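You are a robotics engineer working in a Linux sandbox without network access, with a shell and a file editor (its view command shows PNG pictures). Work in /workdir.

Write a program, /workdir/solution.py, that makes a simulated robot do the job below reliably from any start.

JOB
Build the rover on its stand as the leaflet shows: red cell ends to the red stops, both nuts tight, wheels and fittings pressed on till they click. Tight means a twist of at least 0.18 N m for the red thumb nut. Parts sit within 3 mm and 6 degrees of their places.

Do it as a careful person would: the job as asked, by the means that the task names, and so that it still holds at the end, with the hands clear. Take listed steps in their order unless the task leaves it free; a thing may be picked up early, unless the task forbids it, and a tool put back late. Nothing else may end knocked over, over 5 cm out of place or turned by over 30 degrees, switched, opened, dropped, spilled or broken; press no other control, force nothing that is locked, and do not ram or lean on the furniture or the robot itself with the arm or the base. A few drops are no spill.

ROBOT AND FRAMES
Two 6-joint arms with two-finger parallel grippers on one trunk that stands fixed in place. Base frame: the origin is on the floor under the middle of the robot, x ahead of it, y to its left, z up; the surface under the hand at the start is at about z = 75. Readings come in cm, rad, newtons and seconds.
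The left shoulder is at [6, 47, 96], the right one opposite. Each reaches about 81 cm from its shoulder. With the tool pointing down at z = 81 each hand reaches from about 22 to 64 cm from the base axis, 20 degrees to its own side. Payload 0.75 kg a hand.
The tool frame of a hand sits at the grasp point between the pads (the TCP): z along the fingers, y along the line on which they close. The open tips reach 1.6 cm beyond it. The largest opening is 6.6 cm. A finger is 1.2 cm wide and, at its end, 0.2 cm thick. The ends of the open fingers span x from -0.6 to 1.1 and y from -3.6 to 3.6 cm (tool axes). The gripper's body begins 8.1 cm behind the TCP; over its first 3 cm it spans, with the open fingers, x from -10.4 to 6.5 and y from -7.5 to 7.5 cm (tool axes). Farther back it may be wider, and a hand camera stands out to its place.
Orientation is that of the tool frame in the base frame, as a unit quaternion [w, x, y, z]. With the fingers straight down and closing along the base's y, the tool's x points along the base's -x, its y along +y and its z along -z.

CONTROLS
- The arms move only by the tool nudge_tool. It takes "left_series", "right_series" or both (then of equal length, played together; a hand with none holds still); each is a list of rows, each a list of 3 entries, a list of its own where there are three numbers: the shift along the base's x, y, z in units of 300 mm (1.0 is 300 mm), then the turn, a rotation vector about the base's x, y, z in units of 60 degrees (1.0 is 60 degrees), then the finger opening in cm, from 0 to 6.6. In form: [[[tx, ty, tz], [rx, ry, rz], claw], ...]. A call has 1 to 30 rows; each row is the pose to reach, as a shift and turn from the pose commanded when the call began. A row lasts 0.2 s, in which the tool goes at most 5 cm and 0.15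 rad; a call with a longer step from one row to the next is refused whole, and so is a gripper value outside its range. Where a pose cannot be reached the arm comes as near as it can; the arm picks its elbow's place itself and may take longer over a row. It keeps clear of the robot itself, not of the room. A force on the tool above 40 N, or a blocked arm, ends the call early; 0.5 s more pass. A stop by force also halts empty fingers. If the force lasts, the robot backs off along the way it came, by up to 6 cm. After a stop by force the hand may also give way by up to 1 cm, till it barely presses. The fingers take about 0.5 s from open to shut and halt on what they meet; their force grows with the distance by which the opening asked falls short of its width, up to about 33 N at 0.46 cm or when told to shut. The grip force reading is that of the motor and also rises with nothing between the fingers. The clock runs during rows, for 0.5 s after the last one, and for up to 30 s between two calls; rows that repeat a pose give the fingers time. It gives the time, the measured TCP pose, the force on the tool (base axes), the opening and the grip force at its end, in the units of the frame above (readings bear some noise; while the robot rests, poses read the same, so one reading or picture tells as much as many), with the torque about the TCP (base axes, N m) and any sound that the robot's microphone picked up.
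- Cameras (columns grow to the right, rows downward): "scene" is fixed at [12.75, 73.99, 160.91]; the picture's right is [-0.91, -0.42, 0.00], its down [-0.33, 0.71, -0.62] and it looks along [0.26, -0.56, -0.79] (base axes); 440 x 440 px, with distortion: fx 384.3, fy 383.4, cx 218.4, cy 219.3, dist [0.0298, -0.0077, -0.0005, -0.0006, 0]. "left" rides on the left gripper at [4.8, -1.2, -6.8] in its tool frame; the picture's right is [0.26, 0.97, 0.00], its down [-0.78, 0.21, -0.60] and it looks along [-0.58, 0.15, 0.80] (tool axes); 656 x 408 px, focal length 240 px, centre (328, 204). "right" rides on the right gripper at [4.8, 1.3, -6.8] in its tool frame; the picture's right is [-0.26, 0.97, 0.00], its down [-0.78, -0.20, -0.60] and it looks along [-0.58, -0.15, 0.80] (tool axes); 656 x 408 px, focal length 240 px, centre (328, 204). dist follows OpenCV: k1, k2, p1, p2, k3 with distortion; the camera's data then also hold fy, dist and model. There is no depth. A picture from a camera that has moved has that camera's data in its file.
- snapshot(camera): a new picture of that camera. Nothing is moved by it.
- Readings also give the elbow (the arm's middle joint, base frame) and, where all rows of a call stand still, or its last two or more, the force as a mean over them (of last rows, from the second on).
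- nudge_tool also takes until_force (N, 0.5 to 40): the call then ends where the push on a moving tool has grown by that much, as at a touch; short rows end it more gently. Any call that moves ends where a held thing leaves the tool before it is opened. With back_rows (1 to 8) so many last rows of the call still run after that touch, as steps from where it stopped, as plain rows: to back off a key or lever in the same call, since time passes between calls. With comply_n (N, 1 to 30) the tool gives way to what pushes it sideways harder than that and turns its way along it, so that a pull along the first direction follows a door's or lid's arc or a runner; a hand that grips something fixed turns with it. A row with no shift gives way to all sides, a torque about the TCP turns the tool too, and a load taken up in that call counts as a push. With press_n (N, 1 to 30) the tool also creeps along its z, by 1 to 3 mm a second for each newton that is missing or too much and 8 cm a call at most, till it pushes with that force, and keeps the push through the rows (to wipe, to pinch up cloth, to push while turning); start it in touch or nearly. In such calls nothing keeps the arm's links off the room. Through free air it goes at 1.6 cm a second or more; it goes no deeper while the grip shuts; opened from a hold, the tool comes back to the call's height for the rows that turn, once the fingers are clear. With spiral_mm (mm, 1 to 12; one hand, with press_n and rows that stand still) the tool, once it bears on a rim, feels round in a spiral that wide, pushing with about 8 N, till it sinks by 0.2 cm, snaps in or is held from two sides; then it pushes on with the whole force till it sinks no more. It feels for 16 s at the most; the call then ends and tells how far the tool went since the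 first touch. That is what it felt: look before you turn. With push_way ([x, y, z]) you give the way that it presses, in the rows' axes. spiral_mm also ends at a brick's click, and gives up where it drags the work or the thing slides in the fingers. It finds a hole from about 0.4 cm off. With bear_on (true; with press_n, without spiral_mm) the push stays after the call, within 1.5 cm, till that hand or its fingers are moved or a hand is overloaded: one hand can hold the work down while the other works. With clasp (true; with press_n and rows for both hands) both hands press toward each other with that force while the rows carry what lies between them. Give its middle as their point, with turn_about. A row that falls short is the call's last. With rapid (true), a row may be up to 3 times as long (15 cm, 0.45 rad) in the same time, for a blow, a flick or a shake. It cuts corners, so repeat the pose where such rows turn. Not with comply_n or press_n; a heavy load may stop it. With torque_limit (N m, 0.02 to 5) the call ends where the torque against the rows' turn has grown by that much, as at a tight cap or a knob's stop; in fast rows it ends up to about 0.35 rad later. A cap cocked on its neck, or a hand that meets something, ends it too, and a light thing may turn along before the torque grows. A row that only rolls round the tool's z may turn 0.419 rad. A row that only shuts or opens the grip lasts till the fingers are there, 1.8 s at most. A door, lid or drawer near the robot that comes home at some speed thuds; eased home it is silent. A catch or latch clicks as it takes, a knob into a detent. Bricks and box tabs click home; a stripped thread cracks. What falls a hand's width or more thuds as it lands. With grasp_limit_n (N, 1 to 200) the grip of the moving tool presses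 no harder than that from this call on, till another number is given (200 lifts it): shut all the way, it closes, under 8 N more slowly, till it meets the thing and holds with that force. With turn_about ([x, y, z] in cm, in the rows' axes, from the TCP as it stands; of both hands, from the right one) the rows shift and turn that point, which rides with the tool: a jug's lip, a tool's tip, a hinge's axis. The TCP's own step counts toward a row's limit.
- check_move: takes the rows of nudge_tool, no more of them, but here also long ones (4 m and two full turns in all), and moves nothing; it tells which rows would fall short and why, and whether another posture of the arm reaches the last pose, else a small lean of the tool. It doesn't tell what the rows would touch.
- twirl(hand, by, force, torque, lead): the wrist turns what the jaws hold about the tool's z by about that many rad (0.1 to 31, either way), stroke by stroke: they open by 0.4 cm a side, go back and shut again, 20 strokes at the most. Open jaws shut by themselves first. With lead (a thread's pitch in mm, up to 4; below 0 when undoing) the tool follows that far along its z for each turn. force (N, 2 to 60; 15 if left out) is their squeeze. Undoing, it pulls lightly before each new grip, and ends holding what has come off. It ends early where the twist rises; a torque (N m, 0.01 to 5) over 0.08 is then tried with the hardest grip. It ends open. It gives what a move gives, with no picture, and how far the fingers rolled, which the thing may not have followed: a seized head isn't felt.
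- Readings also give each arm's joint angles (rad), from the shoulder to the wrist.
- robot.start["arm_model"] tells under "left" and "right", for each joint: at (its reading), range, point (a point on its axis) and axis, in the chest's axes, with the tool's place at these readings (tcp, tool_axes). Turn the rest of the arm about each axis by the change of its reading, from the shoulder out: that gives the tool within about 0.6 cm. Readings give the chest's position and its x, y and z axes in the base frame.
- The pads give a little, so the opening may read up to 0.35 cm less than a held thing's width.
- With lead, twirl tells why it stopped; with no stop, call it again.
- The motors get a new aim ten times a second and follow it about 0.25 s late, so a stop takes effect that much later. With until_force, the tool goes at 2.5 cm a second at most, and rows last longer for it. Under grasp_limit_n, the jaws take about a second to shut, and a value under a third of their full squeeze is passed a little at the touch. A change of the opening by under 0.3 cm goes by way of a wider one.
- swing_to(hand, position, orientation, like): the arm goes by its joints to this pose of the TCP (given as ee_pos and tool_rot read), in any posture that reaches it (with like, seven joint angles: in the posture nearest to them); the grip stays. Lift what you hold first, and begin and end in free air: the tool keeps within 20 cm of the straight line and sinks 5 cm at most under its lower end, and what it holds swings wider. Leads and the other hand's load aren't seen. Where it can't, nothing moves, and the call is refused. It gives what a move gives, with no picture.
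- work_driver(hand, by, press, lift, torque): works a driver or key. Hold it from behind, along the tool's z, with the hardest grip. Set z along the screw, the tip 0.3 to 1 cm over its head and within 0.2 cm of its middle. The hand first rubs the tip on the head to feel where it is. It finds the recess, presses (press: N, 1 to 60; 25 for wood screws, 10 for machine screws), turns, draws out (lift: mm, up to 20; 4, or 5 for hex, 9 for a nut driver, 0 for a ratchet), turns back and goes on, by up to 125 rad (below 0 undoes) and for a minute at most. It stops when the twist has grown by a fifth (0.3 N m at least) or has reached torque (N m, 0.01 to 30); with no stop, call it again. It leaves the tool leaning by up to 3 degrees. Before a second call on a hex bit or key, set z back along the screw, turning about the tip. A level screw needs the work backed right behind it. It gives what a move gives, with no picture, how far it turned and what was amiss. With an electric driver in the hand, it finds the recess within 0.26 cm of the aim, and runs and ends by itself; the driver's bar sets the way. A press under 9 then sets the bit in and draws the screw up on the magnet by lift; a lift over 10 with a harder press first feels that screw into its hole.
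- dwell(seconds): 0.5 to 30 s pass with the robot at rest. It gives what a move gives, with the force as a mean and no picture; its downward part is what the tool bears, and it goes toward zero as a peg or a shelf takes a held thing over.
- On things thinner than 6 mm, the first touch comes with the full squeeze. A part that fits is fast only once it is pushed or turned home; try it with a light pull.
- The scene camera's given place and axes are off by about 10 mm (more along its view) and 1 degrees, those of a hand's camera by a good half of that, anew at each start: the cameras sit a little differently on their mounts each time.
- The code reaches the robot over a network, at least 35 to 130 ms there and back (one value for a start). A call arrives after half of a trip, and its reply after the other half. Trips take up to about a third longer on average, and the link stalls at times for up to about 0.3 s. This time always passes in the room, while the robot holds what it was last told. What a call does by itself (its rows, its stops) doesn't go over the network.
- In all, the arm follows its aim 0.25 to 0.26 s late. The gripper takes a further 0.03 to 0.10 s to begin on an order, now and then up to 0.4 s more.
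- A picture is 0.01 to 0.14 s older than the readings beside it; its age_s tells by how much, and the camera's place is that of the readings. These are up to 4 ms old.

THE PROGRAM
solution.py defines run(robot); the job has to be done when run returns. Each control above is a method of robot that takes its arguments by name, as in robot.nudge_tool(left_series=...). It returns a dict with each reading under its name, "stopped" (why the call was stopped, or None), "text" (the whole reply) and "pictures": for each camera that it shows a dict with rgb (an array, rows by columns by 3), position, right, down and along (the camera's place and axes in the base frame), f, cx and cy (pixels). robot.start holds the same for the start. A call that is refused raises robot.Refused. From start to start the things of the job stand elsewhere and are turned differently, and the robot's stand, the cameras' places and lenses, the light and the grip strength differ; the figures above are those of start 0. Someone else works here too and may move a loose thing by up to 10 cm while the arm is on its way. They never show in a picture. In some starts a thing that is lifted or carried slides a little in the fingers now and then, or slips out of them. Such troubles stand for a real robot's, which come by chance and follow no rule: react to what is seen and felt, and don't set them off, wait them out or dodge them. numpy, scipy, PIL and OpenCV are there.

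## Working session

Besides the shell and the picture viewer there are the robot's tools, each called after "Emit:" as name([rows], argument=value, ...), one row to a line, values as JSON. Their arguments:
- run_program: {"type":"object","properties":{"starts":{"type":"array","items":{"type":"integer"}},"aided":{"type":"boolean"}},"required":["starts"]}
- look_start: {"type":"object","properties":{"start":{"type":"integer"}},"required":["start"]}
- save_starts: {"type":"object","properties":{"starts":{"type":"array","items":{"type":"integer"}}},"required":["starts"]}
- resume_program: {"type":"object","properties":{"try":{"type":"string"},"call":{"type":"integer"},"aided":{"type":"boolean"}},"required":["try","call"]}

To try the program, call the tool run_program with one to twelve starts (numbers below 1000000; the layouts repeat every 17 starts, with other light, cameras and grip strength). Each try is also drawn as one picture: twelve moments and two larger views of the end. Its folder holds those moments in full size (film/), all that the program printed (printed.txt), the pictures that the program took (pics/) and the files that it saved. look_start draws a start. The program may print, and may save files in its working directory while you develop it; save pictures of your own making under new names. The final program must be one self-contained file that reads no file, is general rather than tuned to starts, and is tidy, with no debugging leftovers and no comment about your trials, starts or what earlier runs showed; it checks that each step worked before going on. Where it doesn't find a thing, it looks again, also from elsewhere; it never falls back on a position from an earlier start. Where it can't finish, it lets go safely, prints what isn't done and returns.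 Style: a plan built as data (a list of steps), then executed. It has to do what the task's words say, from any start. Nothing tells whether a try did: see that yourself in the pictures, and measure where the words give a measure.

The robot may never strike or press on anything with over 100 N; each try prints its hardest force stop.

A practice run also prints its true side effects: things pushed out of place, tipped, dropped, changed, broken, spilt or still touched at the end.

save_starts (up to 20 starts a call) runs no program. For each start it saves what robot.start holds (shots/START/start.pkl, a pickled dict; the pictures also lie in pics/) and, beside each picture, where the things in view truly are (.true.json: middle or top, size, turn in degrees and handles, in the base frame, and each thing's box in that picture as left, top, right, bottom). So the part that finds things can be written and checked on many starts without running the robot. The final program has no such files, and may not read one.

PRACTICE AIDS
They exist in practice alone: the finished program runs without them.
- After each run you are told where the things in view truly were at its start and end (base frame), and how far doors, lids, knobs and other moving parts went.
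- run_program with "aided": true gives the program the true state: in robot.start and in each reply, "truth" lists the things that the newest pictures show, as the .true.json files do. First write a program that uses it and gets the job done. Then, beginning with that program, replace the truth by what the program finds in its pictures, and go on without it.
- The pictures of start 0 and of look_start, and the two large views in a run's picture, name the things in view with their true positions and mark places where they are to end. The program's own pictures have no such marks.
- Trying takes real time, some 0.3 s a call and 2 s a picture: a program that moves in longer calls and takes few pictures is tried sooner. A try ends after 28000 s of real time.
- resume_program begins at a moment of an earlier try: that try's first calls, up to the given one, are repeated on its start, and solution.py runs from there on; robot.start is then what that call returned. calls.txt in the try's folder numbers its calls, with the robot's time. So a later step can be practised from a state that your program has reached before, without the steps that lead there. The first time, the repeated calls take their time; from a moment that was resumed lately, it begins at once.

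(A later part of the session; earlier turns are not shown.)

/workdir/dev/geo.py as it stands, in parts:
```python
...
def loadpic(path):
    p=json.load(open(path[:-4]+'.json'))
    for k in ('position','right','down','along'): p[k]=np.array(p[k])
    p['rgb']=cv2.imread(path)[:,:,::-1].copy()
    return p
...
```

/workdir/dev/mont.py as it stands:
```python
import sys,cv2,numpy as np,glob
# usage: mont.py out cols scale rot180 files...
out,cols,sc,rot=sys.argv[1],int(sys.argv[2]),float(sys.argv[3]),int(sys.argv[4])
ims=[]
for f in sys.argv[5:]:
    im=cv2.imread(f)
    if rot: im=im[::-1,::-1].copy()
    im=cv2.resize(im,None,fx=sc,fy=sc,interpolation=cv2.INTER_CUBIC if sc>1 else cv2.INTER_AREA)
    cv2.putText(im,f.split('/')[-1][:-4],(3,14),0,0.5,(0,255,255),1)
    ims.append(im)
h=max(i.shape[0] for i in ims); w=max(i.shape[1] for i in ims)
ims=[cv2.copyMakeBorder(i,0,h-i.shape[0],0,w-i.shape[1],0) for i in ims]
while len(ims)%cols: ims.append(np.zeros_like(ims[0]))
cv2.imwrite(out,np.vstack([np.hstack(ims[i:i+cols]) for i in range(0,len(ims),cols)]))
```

View /workdir/v.png

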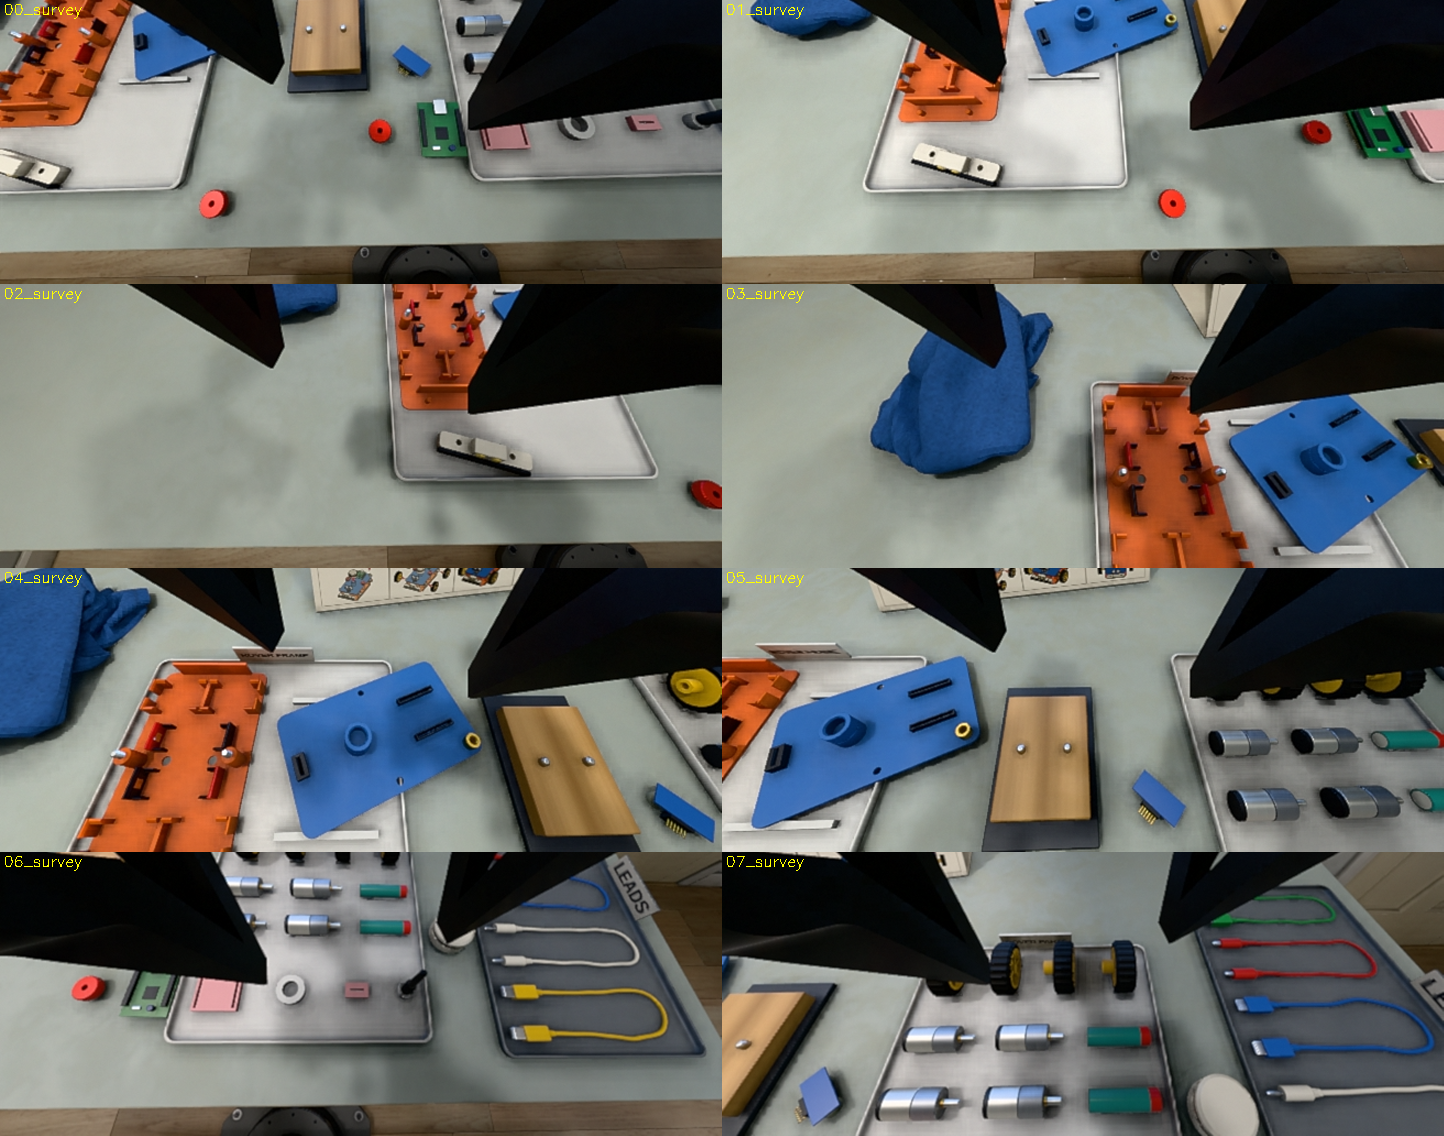

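View /workdir/v2.png

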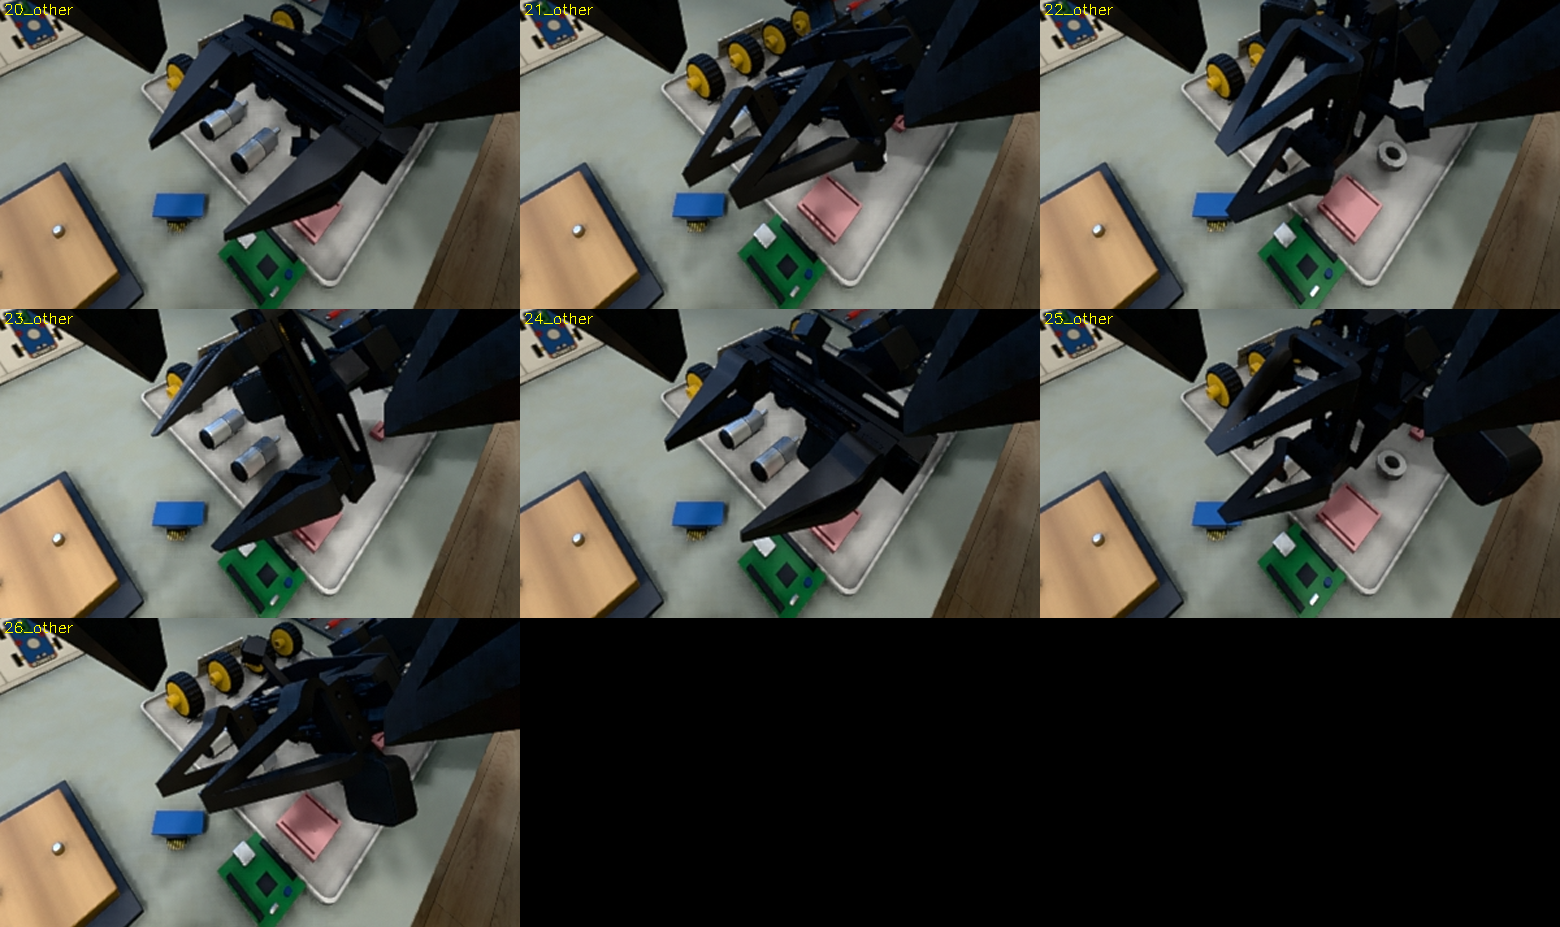

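```bash
cd /workdir; mkdir -p src; cat > src/a_geometry.py <<'EOF'
"""Builds the toy rover on its stand with two arms and their hand cameras.

Lengths are in cm and angles in rad; poses are 4 x 4 matrices.
"""
import itertools

import cv2
import numpy as np
from scipy.spatial import ConvexHull
from scipy.spatial.transform import Rotation

cv2.setNumThreads(1)
PI = np.pi
DEG = PI / 180
TABLE = 75.0


# ---------------------------------------------------------------- poses

def turn(vector):
    return cv2.Rodrigues(np.array(vector, float))[0]


def turn_vector(matrix):
    return Rotation.from_matrix(matrix).as_rotvec()


def pose(place=(0, 0, 0), axes=None):
    out = np.eye(4)
    out[:3, 3] = place
    if axes is not None:
        out[:3, :3] = axes
    return out


def shift(x=0.0, y=0.0, z=0.0):
    return pose((x, y, z))


def rot_x(angle):
    c, s = np.cos(angle), np.sin(angle)
    return np.array([[1, 0, 0, 0], [0, c, -s, 0], [0, s, c, 0], [0, 0, 0, 1.0]])


def rot_y(angle):
    c, s = np.cos(angle), np.sin(angle)
    return np.array([[c, 0, s, 0], [0, 1, 0, 0], [-s, 0, c, 0], [0, 0, 0, 1.0]])


def rot_z(angle):
    c, s = np.cos(angle), np.sin(angle)
    return np.array([[c, -s, 0, 0], [s, c, 0, 0], [0, 0, 1, 0], [0, 0, 0, 1.0]])


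def inv(a):
    return pose(-a[:3, :3].T @ a[:3, 3], a[:3, :3].T)


def carry(a, points):
    return np.asarray(points, float) @ a[:3, :3].T + a[:3, 3]


def unit(v):
    v = np.asarray(v, float)
    return v / (np.linalg.norm(v, axis=-1, keepdims=True) + 1e-12)


def norm(v):
    return float(np.linalg.norm(v))


def wrap(angle):
    return (angle + PI) % (2 * PI) - PI


def moved(a, step):
    """The pose shifted by step[:3] and turned about its own origin by step[3:], in outer axes."""
    return pose(a[:3, 3] + step[:3], turn(step[3:]) @ a[:3, :3])


def step_between(a, b):
    return np.r_[b[:3, 3] - a[:3, 3], turn_vector(b[:3, :3] @ a[:3, :3].T)]


def turn_onto(a, b):
    """The smallest rotation that takes direction a to direction b."""
    cross = np.cross(a, b)
    if norm(cross) < 1e-9 and np.dot(a, b) < 0:
        return turn(PI * unit(np.cross(a, np.roll(a, 1) + 0.1)))
    return turn(unit(cross) * np.arctan2(norm(cross), np.dot(a, b)))


def heading(a):
    return float(np.arctan2(a[1, 0], a[0, 0]))


# ---------------------------------------------------------------- solids

class Solid:
    """A convex body of one material; holes are convex bodies cut out of it."""

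    def __init__(self, corners, material, holes=()):
        self.corners = np.array(corners, float)
        self.material = material
        self.holes = list(holes)
        hull = ConvexHull(self.corners)
        same = np.abs(hull.equations[:, None] - hull.equations[None]).max(2) < 1e-6
        first, face = np.unique(same.argmax(1), return_inverse=True)
        self.planes = hull.equations[first]
        edges = [(*np.delete(hull.simplices[i], k), face[i], face[j])
                 for i, row in enumerate(hull.neighbors) for k, j in enumerate(row)
                 if j > i and face[i] != face[j]]
        self.edges = np.array(edges)
        self.sharp = (self.planes[self.edges[:, 2], :3] * self.planes[self.edges[:, 3], :3]).sum(1) < 0.8
        self.centre = (self.corners.min(0) + self.corners.max(0)) / 2
        self.radius = np.linalg.norm(self.corners - self.centre, axis=1).max()

    def at(self, where):
        out = object.__new__(Solid)
        out.__dict__.update(self.__dict__)
        out.corners, out.centre = carry(where, self.corners), carry(where, self.centre)
        normals = self.planes[:, :3] @ where[:3, :3].T
        out.planes = np.c_[normals, self.planes[:, 3] - normals @ where[:3, 3]]
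        out.holes = [hole.at(where) for hole in self.holes]
        return out

    def span(self, eye, rays):
        """Where rays enter and leave, and through which planes."""
        slope = rays @ self.planes[:, :3].T
        reach = -(self.planes[:, :3] @ eye + self.planes[:, 3]) / np.where(slope == 0, 1e-12, slope)
        enter, leave = np.where(slope < 0, reach, -np.inf), np.where(slope >= 0, reach, np.inf)
        return enter.max(1), leave.min(1), enter.argmax(1), leave.argmin(1)

    def distance(self, points):
        """A lower bound of the distance to points; negative inside."""
        return (points @ self.planes[:, :3].T + self.planes[:, 3]).max(-1)

    def outlines(self, eye, cut=False):
        """End points of the sharp edges and of the contours seen from the eye."""
        facing = self.planes[:, :3] @ eye + self.planes[:, 3] > 0
        a, b = facing[self.edges[:, 2]], facing[self.edges[:, 3]]
        keep = self.sharp if cut else (self.sharp & (a | b)) | (a != b)
        return self.corners[self.edges[keep, :2]]


def box(xs, ys, zs, material, holes=()):
    return Solid(list(itertools.product(xs, ys, zs)), material, holes)


def lathe(profile, material, x=0.0, y=0.0, holes=()):
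    """A round body about a line along z, from (height, radius) pairs."""
    count = 24 if max(r for _, r in profile) > 0.7 else 12
    angles = (np.arange(count) + 0.5) * 2 * PI / count
    grow = 1 + (PI / count) ** 2 / 3
    return Solid([(x + grow * r * np.cos(a), y + grow * r * np.sin(a), z) for z, r in profile for a in angles],
                 material, holes)


def rod(zs, radius, material, x=0.0, y=0.0, holes=()):
    return lathe([(z, radius) for z in zs], material, x, y, holes)


def slab(xs, ys, zs, corner, material, holes=()):
    """A plate with rounded corners."""
    middles = [(xs[1] - corner, ys[1] - corner), (xs[0] + corner, ys[1] - corner),
               (xs[0] + corner, ys[0] + corner), (xs[1] - corner, ys[0] + corner)]
    return Solid([(x + corner * np.cos(a), y + corner * np.sin(a), z)
                  for k, (x, y) in enumerate(middles) for a in (k + np.arange(5) / 4) * PI / 2 for z in zs],
                 material, holes)


def placed(solids, where):
    return [solid.at(where) for solid in solids]


def cast(solids, eye, rays):
    """For each unit ray the distance to the first solid, that solid's index (or -1) and its normal."""
    depth, index, normal = np.full(len(rays), np.inf), np.full(len(rays), -1), np.zeros((len(rays), 3))
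    if not solids:
        return depth, index, normal
    offsets = np.array([s.centre for s in solids]) - eye
    clear = (offsets ** 2).sum(1) - np.array([s.radius for s in solids]) ** 2
    near = (offsets @ rays.T > np.sqrt(np.maximum(clear, 0))[:, None]) | (clear < 0)[:, None]
    for i, solid in enumerate(solids):
        which = np.flatnonzero(near[i])
        if not len(which):
            continue
        enter, leave, plane, _ = solid.span(eye, rays[which])
        facing = solid.planes[plane, :3]
        for hole in solid.holes:
            start, end, _, wall = hole.span(eye, rays[which])
            through = (start <= enter + 1e-6) & (enter < end)
            enter = np.where(through, end, enter)
            facing = np.where(through[:, None], -hole.planes[wall, :3], facing)
        hit = (enter < leave - 1e-5) & (enter > 0) & (enter < depth[which])
        which = which[hit]
        depth[which], index[which], normal[which] = enter[hit], i, facing[hit]
    return depth, index, normal
EOF
cat > src/c_vision.py <<'EOF'


# ---------------------------------------------------------------- seeing

# Hue in degrees, its tolerance, and the least saturation of the coloured materials.
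HUES = {"orange": (18, 11, 0.5), "red": (1, 11, 0.35), "blue": (214, 18, 0.35), "teal": (172, 14, 0.35),
        "green": (138, 25, 0.25), "yellow": (44, 11, 0.4), "wood": (33, 10, 0.3)}
MATERIALS = list(HUES) + ["black", "slate", "white", "metal", "open"]
CODE = {name: i for i, name in enumerate(MATERIALS)}
OPEN = CODE["open"]
# How surely a material differs from whatever lies behind it.
DISTINCT = np.array([0.8] * len(HUES) + [0.7, 0.3, 0.0, 0.0, 0.0])


def ramp(value, low, high):
    return np.clip((value - low) / (high - low), 0, 1)


class View:
    """One picture of a hand camera, with how well each pixel suits each material."""

    def __init__(self, picture, camera, gain=(1, 1, 1)):
        self.camera = camera
        self.f, self.middle = picture["f"], np.array([picture["cx"], picture["cy"]]) - 0.5
        self.rgb = picture["rgb"].astype(np.float32) * np.float32(gain)
        self.height, self.width = self.rgb.shape[:2]
        self.blockers = []
        soft = cv2.GaussianBlur(self.rgb, (0, 0), 0.7)
        hue, saturation, value = cv2.split(cv2.cvtColor(soft, cv2.COLOR_RGB2HSV))
        saturation = saturation * value / (value + 12)
        suits = [ramp(saturation, 0.6 * least, 1.1 * least)
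                 * ramp(np.abs((hue - middle + 180) % 360 - 180), 1.5 * spread, 0.7 * spread)
                 for middle, spread, least in HUES.values()]
        grey = ramp(saturation, 0.45, 0.25)
        suits += [ramp(value, 105, 50), ramp(value, 150, 100), grey * ramp(value, 45, 95),
                  0.5 + 0.5 * grey, np.ones_like(value)]
        self.suits = np.array(suits, np.float32)

    def project(self, points):
        local = (points - self.camera[:3, 3]) @ self.camera[:3, :3]
        return local[..., :2] / np.maximum(local[..., 2:], 0.3) * self.f + self.middle

    def rays(self, pixels):
        flat = (np.asarray(pixels, float) - self.middle) / self.f
        return unit(np.concatenate([flat, np.ones_like(flat[..., :1])], -1)) @ self.camera[:3, :3].T

    def inside(self, pixels, margin=2):
        return ((pixels >= margin) & (pixels <= [self.width - 1 - margin, self.height - 1 - margin])).all(-1)

    def suit(self, materials, pixels):
        at = np.rint(pixels).astype(int)
        return self.suits[materials, at[..., 1].clip(0, self.height - 1), at[..., 0].clip(0, self.width - 1)]

    def colours(self, pixels):
        pixels = pixels.astype(np.float32)
        return cv2.remap(self.rgb, pixels[..., 0], pixels[..., 1], cv2.INTER_LINEAR, borderMode=cv2.BORDER_REPLICATE)


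class Outline:
    """Points on those edges of some solids that a view should show, and what lies on their two sides."""

    def __init__(self, view, solids, others=(), spacing=4.0, most=500):
        eye = view.camera[:3, 3]
        lines = [s.outlines(eye) for s in solids] + [h.outlines(eye, True) for s in solids for h in s.holes]
        owners = list(range(len(solids))) + [i for i, s in enumerate(solids) for _ in s.holes]
        owner = np.repeat(owners, [len(a) for a in lines])
        lines = np.concatenate(lines)
        ends = view.project(lines)
        lengths = np.minimum(np.linalg.norm(ends[:, 1] - ends[:, 0], axis=1), 500)
        total = np.cumsum(lengths)
        marks = np.arange(spacing / 2, total[-1], max(spacing, total[-1] / (3 * most)))
        line = np.searchsorted(total, marks)
        share = ((total[line] - marks) / lengths[line])[:, None]
        points = lines[line, 0] * share + lines[line, 1] * (1 - share)
        pixels = view.project(points)
        keep = view.inside(pixels, 3) & ((points - eye) @ view.camera[:3, 2] > 1)
        points, pixels, line = points[keep], pixels[keep], line[keep]
        tangent = unit(lines[line, 1] - lines[line, 0])
        along = unit(view.project(points + 0.01 * tangent) - pixels)
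        normal = along[:, ::-1] * [1, -1]
        scene = list(solids) + list(others) + view.blockers
        rays = view.rays(np.concatenate([pixels - 1.2 * normal, pixels + 1.2 * normal, pixels]))
        depth, index, facing = (a.reshape(3, len(points), *a.shape[1:]) for a in cast(scene, eye, rays))
        distance = np.linalg.norm(points - eye, axis=1)
        slack = 0.1 + 0.025 * distance
        material = np.array([CODE[s.material] for s in scene] + [OPEN])[index[:2]]
        front = depth[:2] < distance + slack
        shown = (depth[2] > distance - 0.05) & (depth[:2] > distance - slack).all(0)
        shown &= (front & (index[:2] >= 0) & (index[:2] < len(solids))).any(0)
        unlike = material[0] != material[1]
        crease = ((facing[0] * facing[1]).sum(1) < 0.8) | (front[0] != front[1])
        dark = np.isin(material, (CODE["black"], CODE["slate"])).all(0)
        keep = shown & (unlike | crease) & ~dark
        if len(scene) > len(solids):
            fringe = view.rays(np.concatenate([pixels - 3.5 * normal, pixels + 3.5 * normal]))
            keep &= (cast(scene[len(solids):], eye, fringe)[0].reshape(2, -1) > distance - 2 * slack).all(0)
        self.view, self.count = view, int(keep.sum())
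        self.points, self.pixels, self.normal = points[keep], pixels[keep], normal[keep]
        self.tangent, self.share, self.line, self.owner = tangent[keep], share, line[keep], owner[line[keep]]
        self.material = material[:, keep]
        self.weight = np.where(unlike[keep], 1.0, 0.4)

    def slopes(self, origin):
        """How many pixels each point moves across its edge for a small step of the body about origin."""
        axes, eye = self.view.camera[:3, :3], self.view.camera[:3, 3]
        local = (self.points - eye) @ axes
        across = (self.normal * local[:, :2]).sum(1) / local[:, 2]
        gradient = (np.c_[self.normal, -across] * (self.view.f / local[:, 2:])) @ axes.T
        return np.c_[gradient, np.cross(self.points - origin, gradient)]

    def evidence(self, reach):
        """Strength (0 to 1) and exact offset of the picture's edges at each whole pixel across the outline."""
        offsets = np.arange(-reach - 2, reach + 3)
        spots = self.pixels[:, None] + offsets[:, None] * self.normal[:, None]
        along = (self.normal[:, ::-1] * [1, -1])[:, None]
        rows = [self.view.colours(spots + k * along) for k in (-1.2, 0, 1.2)]
        colours = sum(rows) / 3
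        change = np.linalg.norm(colours[:, 2:] - colours[:, :-2], axis=2) / 2
        sideways = np.linalg.norm(rows[2] - rows[0], axis=2)[:, 2:-2] / 2.4
        before, here, after = change[:, :-2], change[:, 1:-1], change[:, 2:]
        peak = (here >= before) & (here > after)
        exact = offsets[2:-2] + peak * 0.5 * (before - after) / np.minimum(before - 2 * here + after, -1e-3)
        light = np.minimum(colours[:, :-4].max(2), colours[:, 4:].max(2))
        contrast = (here / (3.5 + 0.05 * light)) ** 2
        strength = peak * contrast / (1 + contrast) * ramp(sideways / (here + 1e-3), 0.9, 0.4)
        for side, own in enumerate((spots[:, :-4], spots[:, 4:])):
            mine, other = self.material[side][:, None], self.material[1 - side][:, None]
            strength = strength * (0.15 + 0.85 * self.view.suit(mine, own))
            strength = strength * (1 - DISTINCT[other] * (mine != other) * self.view.suit(other, own))
        return strength * self.view.inside(spots[:, 2:-2], 1), exact


class Fit:
    """A pose found in pictures: score is the share of the outline that was seen where it should be."""

    def __init__(self, where, score=0.0, count=0, information=None):
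        self.pose, self.score, self.count = where, score, count
        self.information = np.zeros((6, 6)) if information is None else information


def spread(place, angle):
    """A covariance of a step from its standard deviations in cm and degrees."""
    return np.diag(np.r_[np.ones(3) * place, np.ones(3) * angle * DEG] ** 2)


def match(strength, exact, predicted, width):
    """Soft choice of an edge for each outline point: its weight and its offset."""
    chance = strength * np.exp(-0.5 * ((exact - predicted[:, None]) / width) ** 2)
    total = chance.sum(1)
    return total / (total + 0.12), (chance * exact).sum(1) / (total + 1e-9), chance.max(1)


def fit(views, solids, guess, covariance, others=(), rounds=3, tries=1500):
    """Fits a body's edges to the pictures, from a guess of known covariance."""
    random = np.random.default_rng(0)
    prior, where, result = np.linalg.inv(covariance), guess, Fit(guess)
    root = np.linalg.cholesky(covariance)
    for number in range(rounds):
        body = placed(solids, where)
        outlines = [o for o in (Outline(view, body, others) for view in views) if o.count > 3]
        if sum(o.count for o in outlines) < 12:
            return Fit(guess)
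        slopes = np.concatenate([o.slopes(where[:3, 3]) for o in outlines])
        weight = np.concatenate([o.weight for o in outlines])
        doubt = np.sqrt(((slopes @ root) ** 2).sum(1).mean())
        reach = int(np.clip(2.5 * doubt * 0.45 ** number, 4, 26))
        strength, exact = (np.concatenate(a) for a in zip(*(o.evidence(reach) for o in outlines)))
        so_far = step_between(guess, where)
        trust = min(1.0, 60 / weight.sum())
        starts, widths = [np.zeros(6)], (2.0, 1.4, 1.0, 0.8, 0.7, 0.7)
        if reach > 4 and tries:
            draws = random.normal(size=(tries, 6)) * random.choice([0.5, 1, 1.3], (tries, 1)) @ root.T * 0.45 ** number
            width = max(1.5, reach / 8)
            table = cv2.GaussianBlur(np.pad(strength, ((0, 0), (8, 8))), (17, 1), width) * width * 2.5
            table = np.minimum(table, 1) * weight[:, None]
            some = random.permutation(len(weight))[:150]
            column = np.rint(draws @ slopes[some].T).astype(int).clip(-reach - 8, reach + 8) + reach + 8
            starts += list(draws[np.argsort(-table[some, column].sum(1))[:6 if number == 0 else 2]])
            widths = (1.5 * width, 1.5 * width, width) + widths
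        best = None
        for step in starts:
            for width in widths:
                sure, offset, _ = match(strength, exact, slopes @ step, width)
                weighted = slopes * (sure * weight * trust / (0.5 * width) ** 2)[:, None]
                information = weighted.T @ slopes
                step = np.linalg.solve(information + prior, weighted.T @ offset - prior @ so_far)
            score = match(strength, exact, slopes @ step, 1.0)[2] @ weight / weight.sum()
            merit = score - 0.004 * (step + so_far) @ prior @ (step + so_far)
            if best is None or merit > best[0]:
                best = merit, score, step, information
        where = moved(where, best[2])
        result = Fit(where, best[1], len(weight), best[3])
        if number and np.abs(slopes @ best[2]).max() < 0.7:
            break
    return result
EOF
cat > dev/tools.py <<'EOF'
import sys,glob,pickle,json,os,time
for _f in sorted(glob.glob('/workdir/src/*.py')): exec(compile(open(_f).read(),_f,'exec'),globals())
np.set_printoptions(precision=2,suppress=True,linewidth=170)
def campose(p): return pose(p['position'],Rotation.from_matrix(np.array([p['right'],p['down'],p['along']]).T).as_matrix())
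def draw(view,solids,others=(),scale=2,crop=None,text='',raw=False,ev=True):
    im=np.clip(view.rgb,0,255).astype(np.uint8)[:,:,::-1]
    o=Outline(view,solids,others,spacing=3,most=1500)
    if crop is None:
        if o.count: lo=o.pixels.min(0)-14; hi=o.pixels.max(0)+14
        else: lo,hi=np.array([0,0]),np.array([656,408])
        crop=[int(max(0,lo[0])),int(max(0,lo[1])),int(min(656,hi[0])),int(min(408,hi[1]))]
    if scale>50: scale=min(scale/(crop[2]-crop[0]),0.75*scale/(crop[3]-crop[1]))
    im=cv2.resize(im[crop[1]:crop[3],crop[0]:crop[2]],None,fx=scale,fy=scale,interpolation=cv2.INTER_CUBIC)
    if not raw and o.count:
        s,e=o.evidence(3); good=match(s,e,np.zeros(o.count),1.)[2]
        for p,g in zip(o.pixels,good):
            q=((p-crop[:2]+0.5)*scale-0.5)*16
            cv2.circle(im,(int(q[0]),int(q[1])),14,(0,255,0) if g>0.3 else (255,0,255),-1,cv2.LINE_AA,4)
    im=im[::-1,::-1].copy(); cv2.putText(im,text,(3,14),0,0.5,(0,255,255),1)
    return im
def montage(ims,cols,out='/workdir/v.png'):
    rows=[]
    for i in range(0,len(ims),cols):
        r=ims[i:i+cols]; h=max(a.shape[0] for a in r)
        rows.append(np.hstack([cv2.copyMakeBorder(a,0,h-a.shape[0]+2,0,2,0) for a in r]))
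    w=max(r.shape[1] for r in rows)
    cv2.imwrite(out,np.vstack([cv2.copyMakeBorder(r,0,0,0,w-r.shape[1],0) for r in rows]))
def ortho(view,where,xs,ys,z,ppc=40,grid=True):
    X,Y=np.meshgrid(np.arange(xs[0],xs[1],1/ppc),np.arange(ys[1],ys[0],-1/ppc))
    px=view.project(carry(where,np.stack([X,Y,np.full_like(X,z)],-1))).astype(np.float32)
    im=np.clip(cv2.remap(view.rgb,px[...,0],px[...,1],cv2.INTER_CUBIC),0,255).astype(np.uint8)[:,:,::-1].copy()
    if grid:
        for x in range(int(np.ceil(xs[0])),int(xs[1])+1):
            for y in range(int(np.ceil(ys[0])),int(ys[1])+1):
                cv2.circle(im,(int(round((x-xs[0])*ppc)),int(round((ys[1]-y)*ppc))),2 if x==0 or y==0 else 1,(0,255,0),-1)
            cv2.putText(im,str(x),(int((x-xs[0])*ppc)-5,10),0,0.35,(0,255,255),1)
        for y in range(int(np.ceil(ys[0])),int(ys[1])+1): cv2.putText(im,str(y),(0,int((ys[1]-y)*ppc)+4),0,0.35,(0,255,255),1)
    return im
EOF
python3 dev/mont.py v.png 2 1.1 0 g/08* g/11* g/13* g/14* g/17* g/19*
```

```text
(no output)
```

View /workdir/v.png

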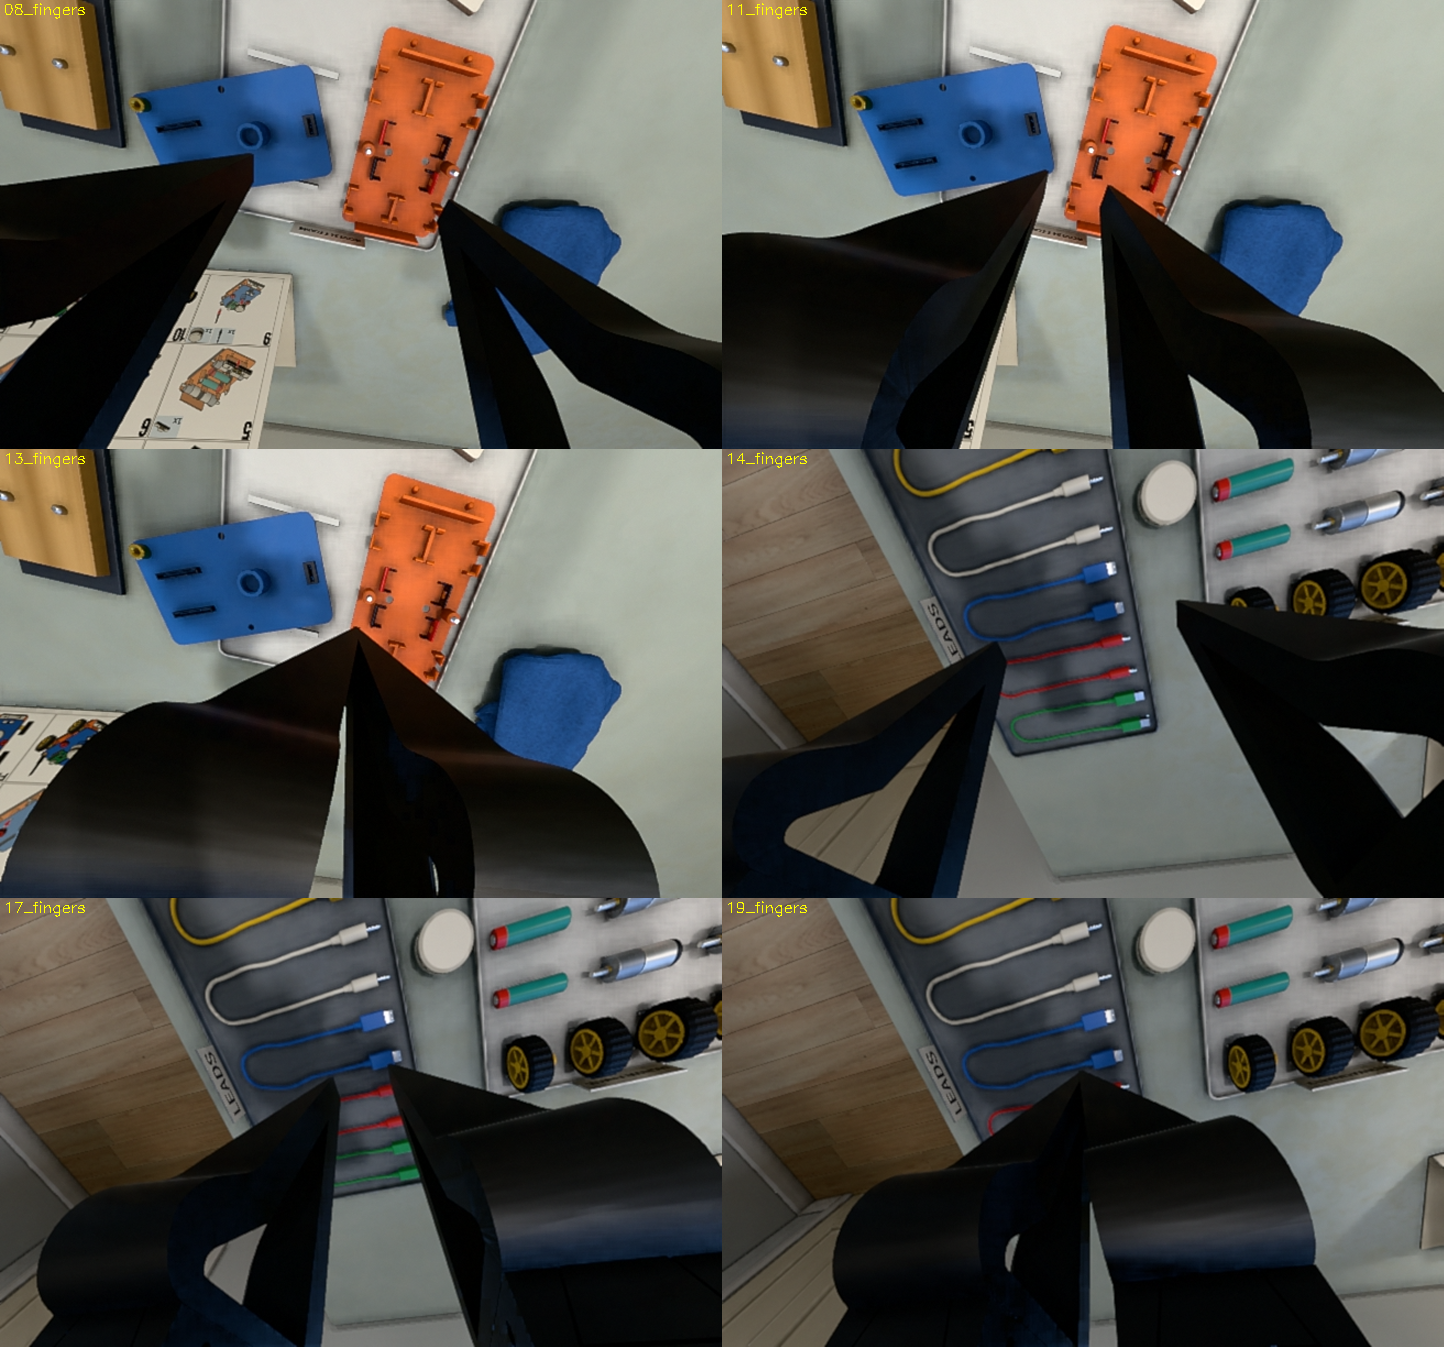

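```bash
cd /workdir; cat >> dev/tools.py <<'EOF'
def q2T(p,q): return pose(p,Rotation.from_quat([q[1],q[2],q[3],q[0]]).as_matrix())
def refine_dims(build,dims,obs,free=None,rounds=5,sig=0.15,reach=4,verbose=True,fixprior=None):
    """obs: list of dicts(view,pose,cov,[arg],[others],[group]); dims refined together with one pose per group."""
    names=list(free or dims); d0=dict(dims); dims=dict(dims)
    for it in range(rounds):
        n=len(names); groups={}
        for i,o in enumerate(obs): groups.setdefault(o.get('group',i),[]).append(o)
        H=np.diag([1/(sig[k] if isinstance(sig,dict) else sig)**2 for k in names]); b=H@np.array([d0[k]-dims[k] for k in names]); cache={}; store=[]; sc=[]
        for g in groups.values():
            A=np.zeros((n+6,n+6)); r=np.zeros(n+6)
            for o in g:
                key=o.get('arg')
                if key not in cache:
                    mk=(lambda d:build(d,key)) if key is not None else build
                    base=mk(dims); flat=lambda S:np.concatenate([s.corners for s in S]+[h.corners for s in S for h in s.holes])
                    c0=flat(base); cache[key]=(base,np.stack([(flat(mk({**dims,k:dims[k]+1e-3}))-c0)/1e-3 for k in names],-1) if names else np.zeros((len(c0),3,0)))
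                base,D=cache[key]; body=placed(base,o['pose']); v=o['view']
                ol=Outline(v,body,o.get('others',()),most=900)
                if ol.count<8: continue
                eye=v.camera[:3,3]; idx=[]; off=0
                for s,cut in [(s,False) for s in body]+[(h,True) for s in body for h in s.holes]:
                    f=s.planes[:,:3]@eye+s.planes[:,3]>0; a_,b_=f[s.edges[:,2]],f[s.edges[:,3]]
                    keep=s.sharp if cut else (s.sharp&(a_|b_))|(a_!=b_)
                    idx.append(s.edges[keep,:2]+off); off+=len(s.corners)
                idx=np.concatenate(idx)[ol.line]; C=np.concatenate([s.corners for s in body]+[h.corners for s in body for h in s.holes])
                t=(np.linalg.norm(ol.points-C[idx[:,0]],axis=1)/np.linalg.norm(C[idx[:,1]]-C[idx[:,0]],axis=1))[:,None,None]
                dP=D[idx[:,0]]*(1-t)+D[idx[:,1]]*t
                J=ol.slopes(o['pose'][:3,3]); Jd=np.einsum('ni,nik->nk',J[:,:3]@o['pose'][:3,:3],dP)
                s_,e_=ol.evidence(reach+3); wd=max(0.8,reach*0.6*0.65**it)
                sure,offs,bst=match(s_,e_,np.zeros(ol.count),wd); sc.append(match(s_,e_,np.zeros(ol.count),1.)[2]@ol.weight/ol.weight.sum())
                JJ=np.c_[Jd,J]; W=sure*ol.weight*0.3/0.5**2
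                A+=(JJ*W[:,None]).T@JJ; r+=JJ.T@(W*offs)
            P=np.linalg.inv(g[0]['cov']); g[0].setdefault('pose0',g[0]['pose'])
            A[n:,n:]+=P; r[n:]-=P@step_between(g[0]['pose0'],g[0]['pose'])
            K=np.linalg.inv(A[n:,n:]); H+=A[:n,:n]-A[:n,n:]@K@A[n:,:n]; b+=r[:n]-A[:n,n:]@K@r[n:]; store.append((g,K,A[n:,:n],r[n:]))
        x=np.linalg.solve(H,b) if n else np.zeros(0)
        for k,v in zip(names,x): dims[k]=dims[k]+v
        for g,K,B,r in store:
            new=moved(g[0]['pose'],K@(r-B@x))
            for o in g: o['pose']=new
    if verbose and n:
        sd=np.sqrt(np.diag(np.linalg.inv(H)))
        print('score %.2f'%np.mean(sc),' '.join('%s=%.3f%s'%(k,dims[k],'' if s<0.02 else '(%.2f)'%s) for k,s in zip(names,sd)))
    return dims
def loadstart(s): return pickle.load(open(f'/workdir/shots/{s}/start.pkl','rb'))
EOF
cat > dev/fing.py <<'EOF'
exec(open('/workdir/dev/tools.py').read())
Ms={}
for side in ('left','right'):
    M=[inv(q2T(st[side+'_ee_pos'],st[side+'_tool_rot']))@campose(st['pictures'][side]) for st in map(loadstart,range(34))]
    Ms[side]=pose(np.mean([m[:3,3] for m in M],0),Rotation.from_matrix([m[:3,:3] for m in M]).mean().as_matrix())
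    print(side,Ms[side][:3,3].round(3).tolist(),turn_vector(Ms[side][:3,:3]).round(4).tolist(),np.std([step_between(Ms[side],m) for m in M],0))
def fingers(d,gap):
    out=[]
    for s,k in ((1,'p'),(-1,'m')):
        g=gap/2; z0=d['z0']; z1=-3.0
        pts=[(x,s*(g+y),z) for z,xs,ys in ((z0,(d['xa'],d['xb']),(d['i0'],d['t0'])),(z1,(d['xc'],d['xd']),(d['i1'],d['t1']))) for x in xs for y in ys]
        out.append(Solid(pts,'black'))
    return out
d=dict(z0=1.6,xa=-.6,xb=.6,xc=-1.6,xd=2.0,i0=0,i1=0.0,t0=.1,t1=1.5)
if __name__=='__main__':
    log=pickle.load(open('runs/009_start2/log.pkl','rb'))
    ims=[]
    for i in (8,11,14,17):
        n,side,r,p=log[i]; v=View(p,Ms[side]); ims.append(draw(v,fingers(d,r[side+'_finger_gap']),scale=0.8,crop=[0,0,656,408]))
    for s in (0,1):
        st=loadstart(s); ims.append(draw(View(st['pictures']['left'],Ms['left']),fingers(d,6.6),scale=0.8,crop=[0,0,656,408]))
    montage(ims,3)
EOF
python3 dev/fing.py
```

```text
left [4.744, -1.249, -6.651] [-0.5435, -0.4188, 1.2641] [0.05 0.04 0.06 0.   0.   0.  ]
right [4.769, 1.27, -6.694] [-0.4482, -0.5822, 1.7599] [0.06 0.04 0.04 0.   0.   0.  ]
```

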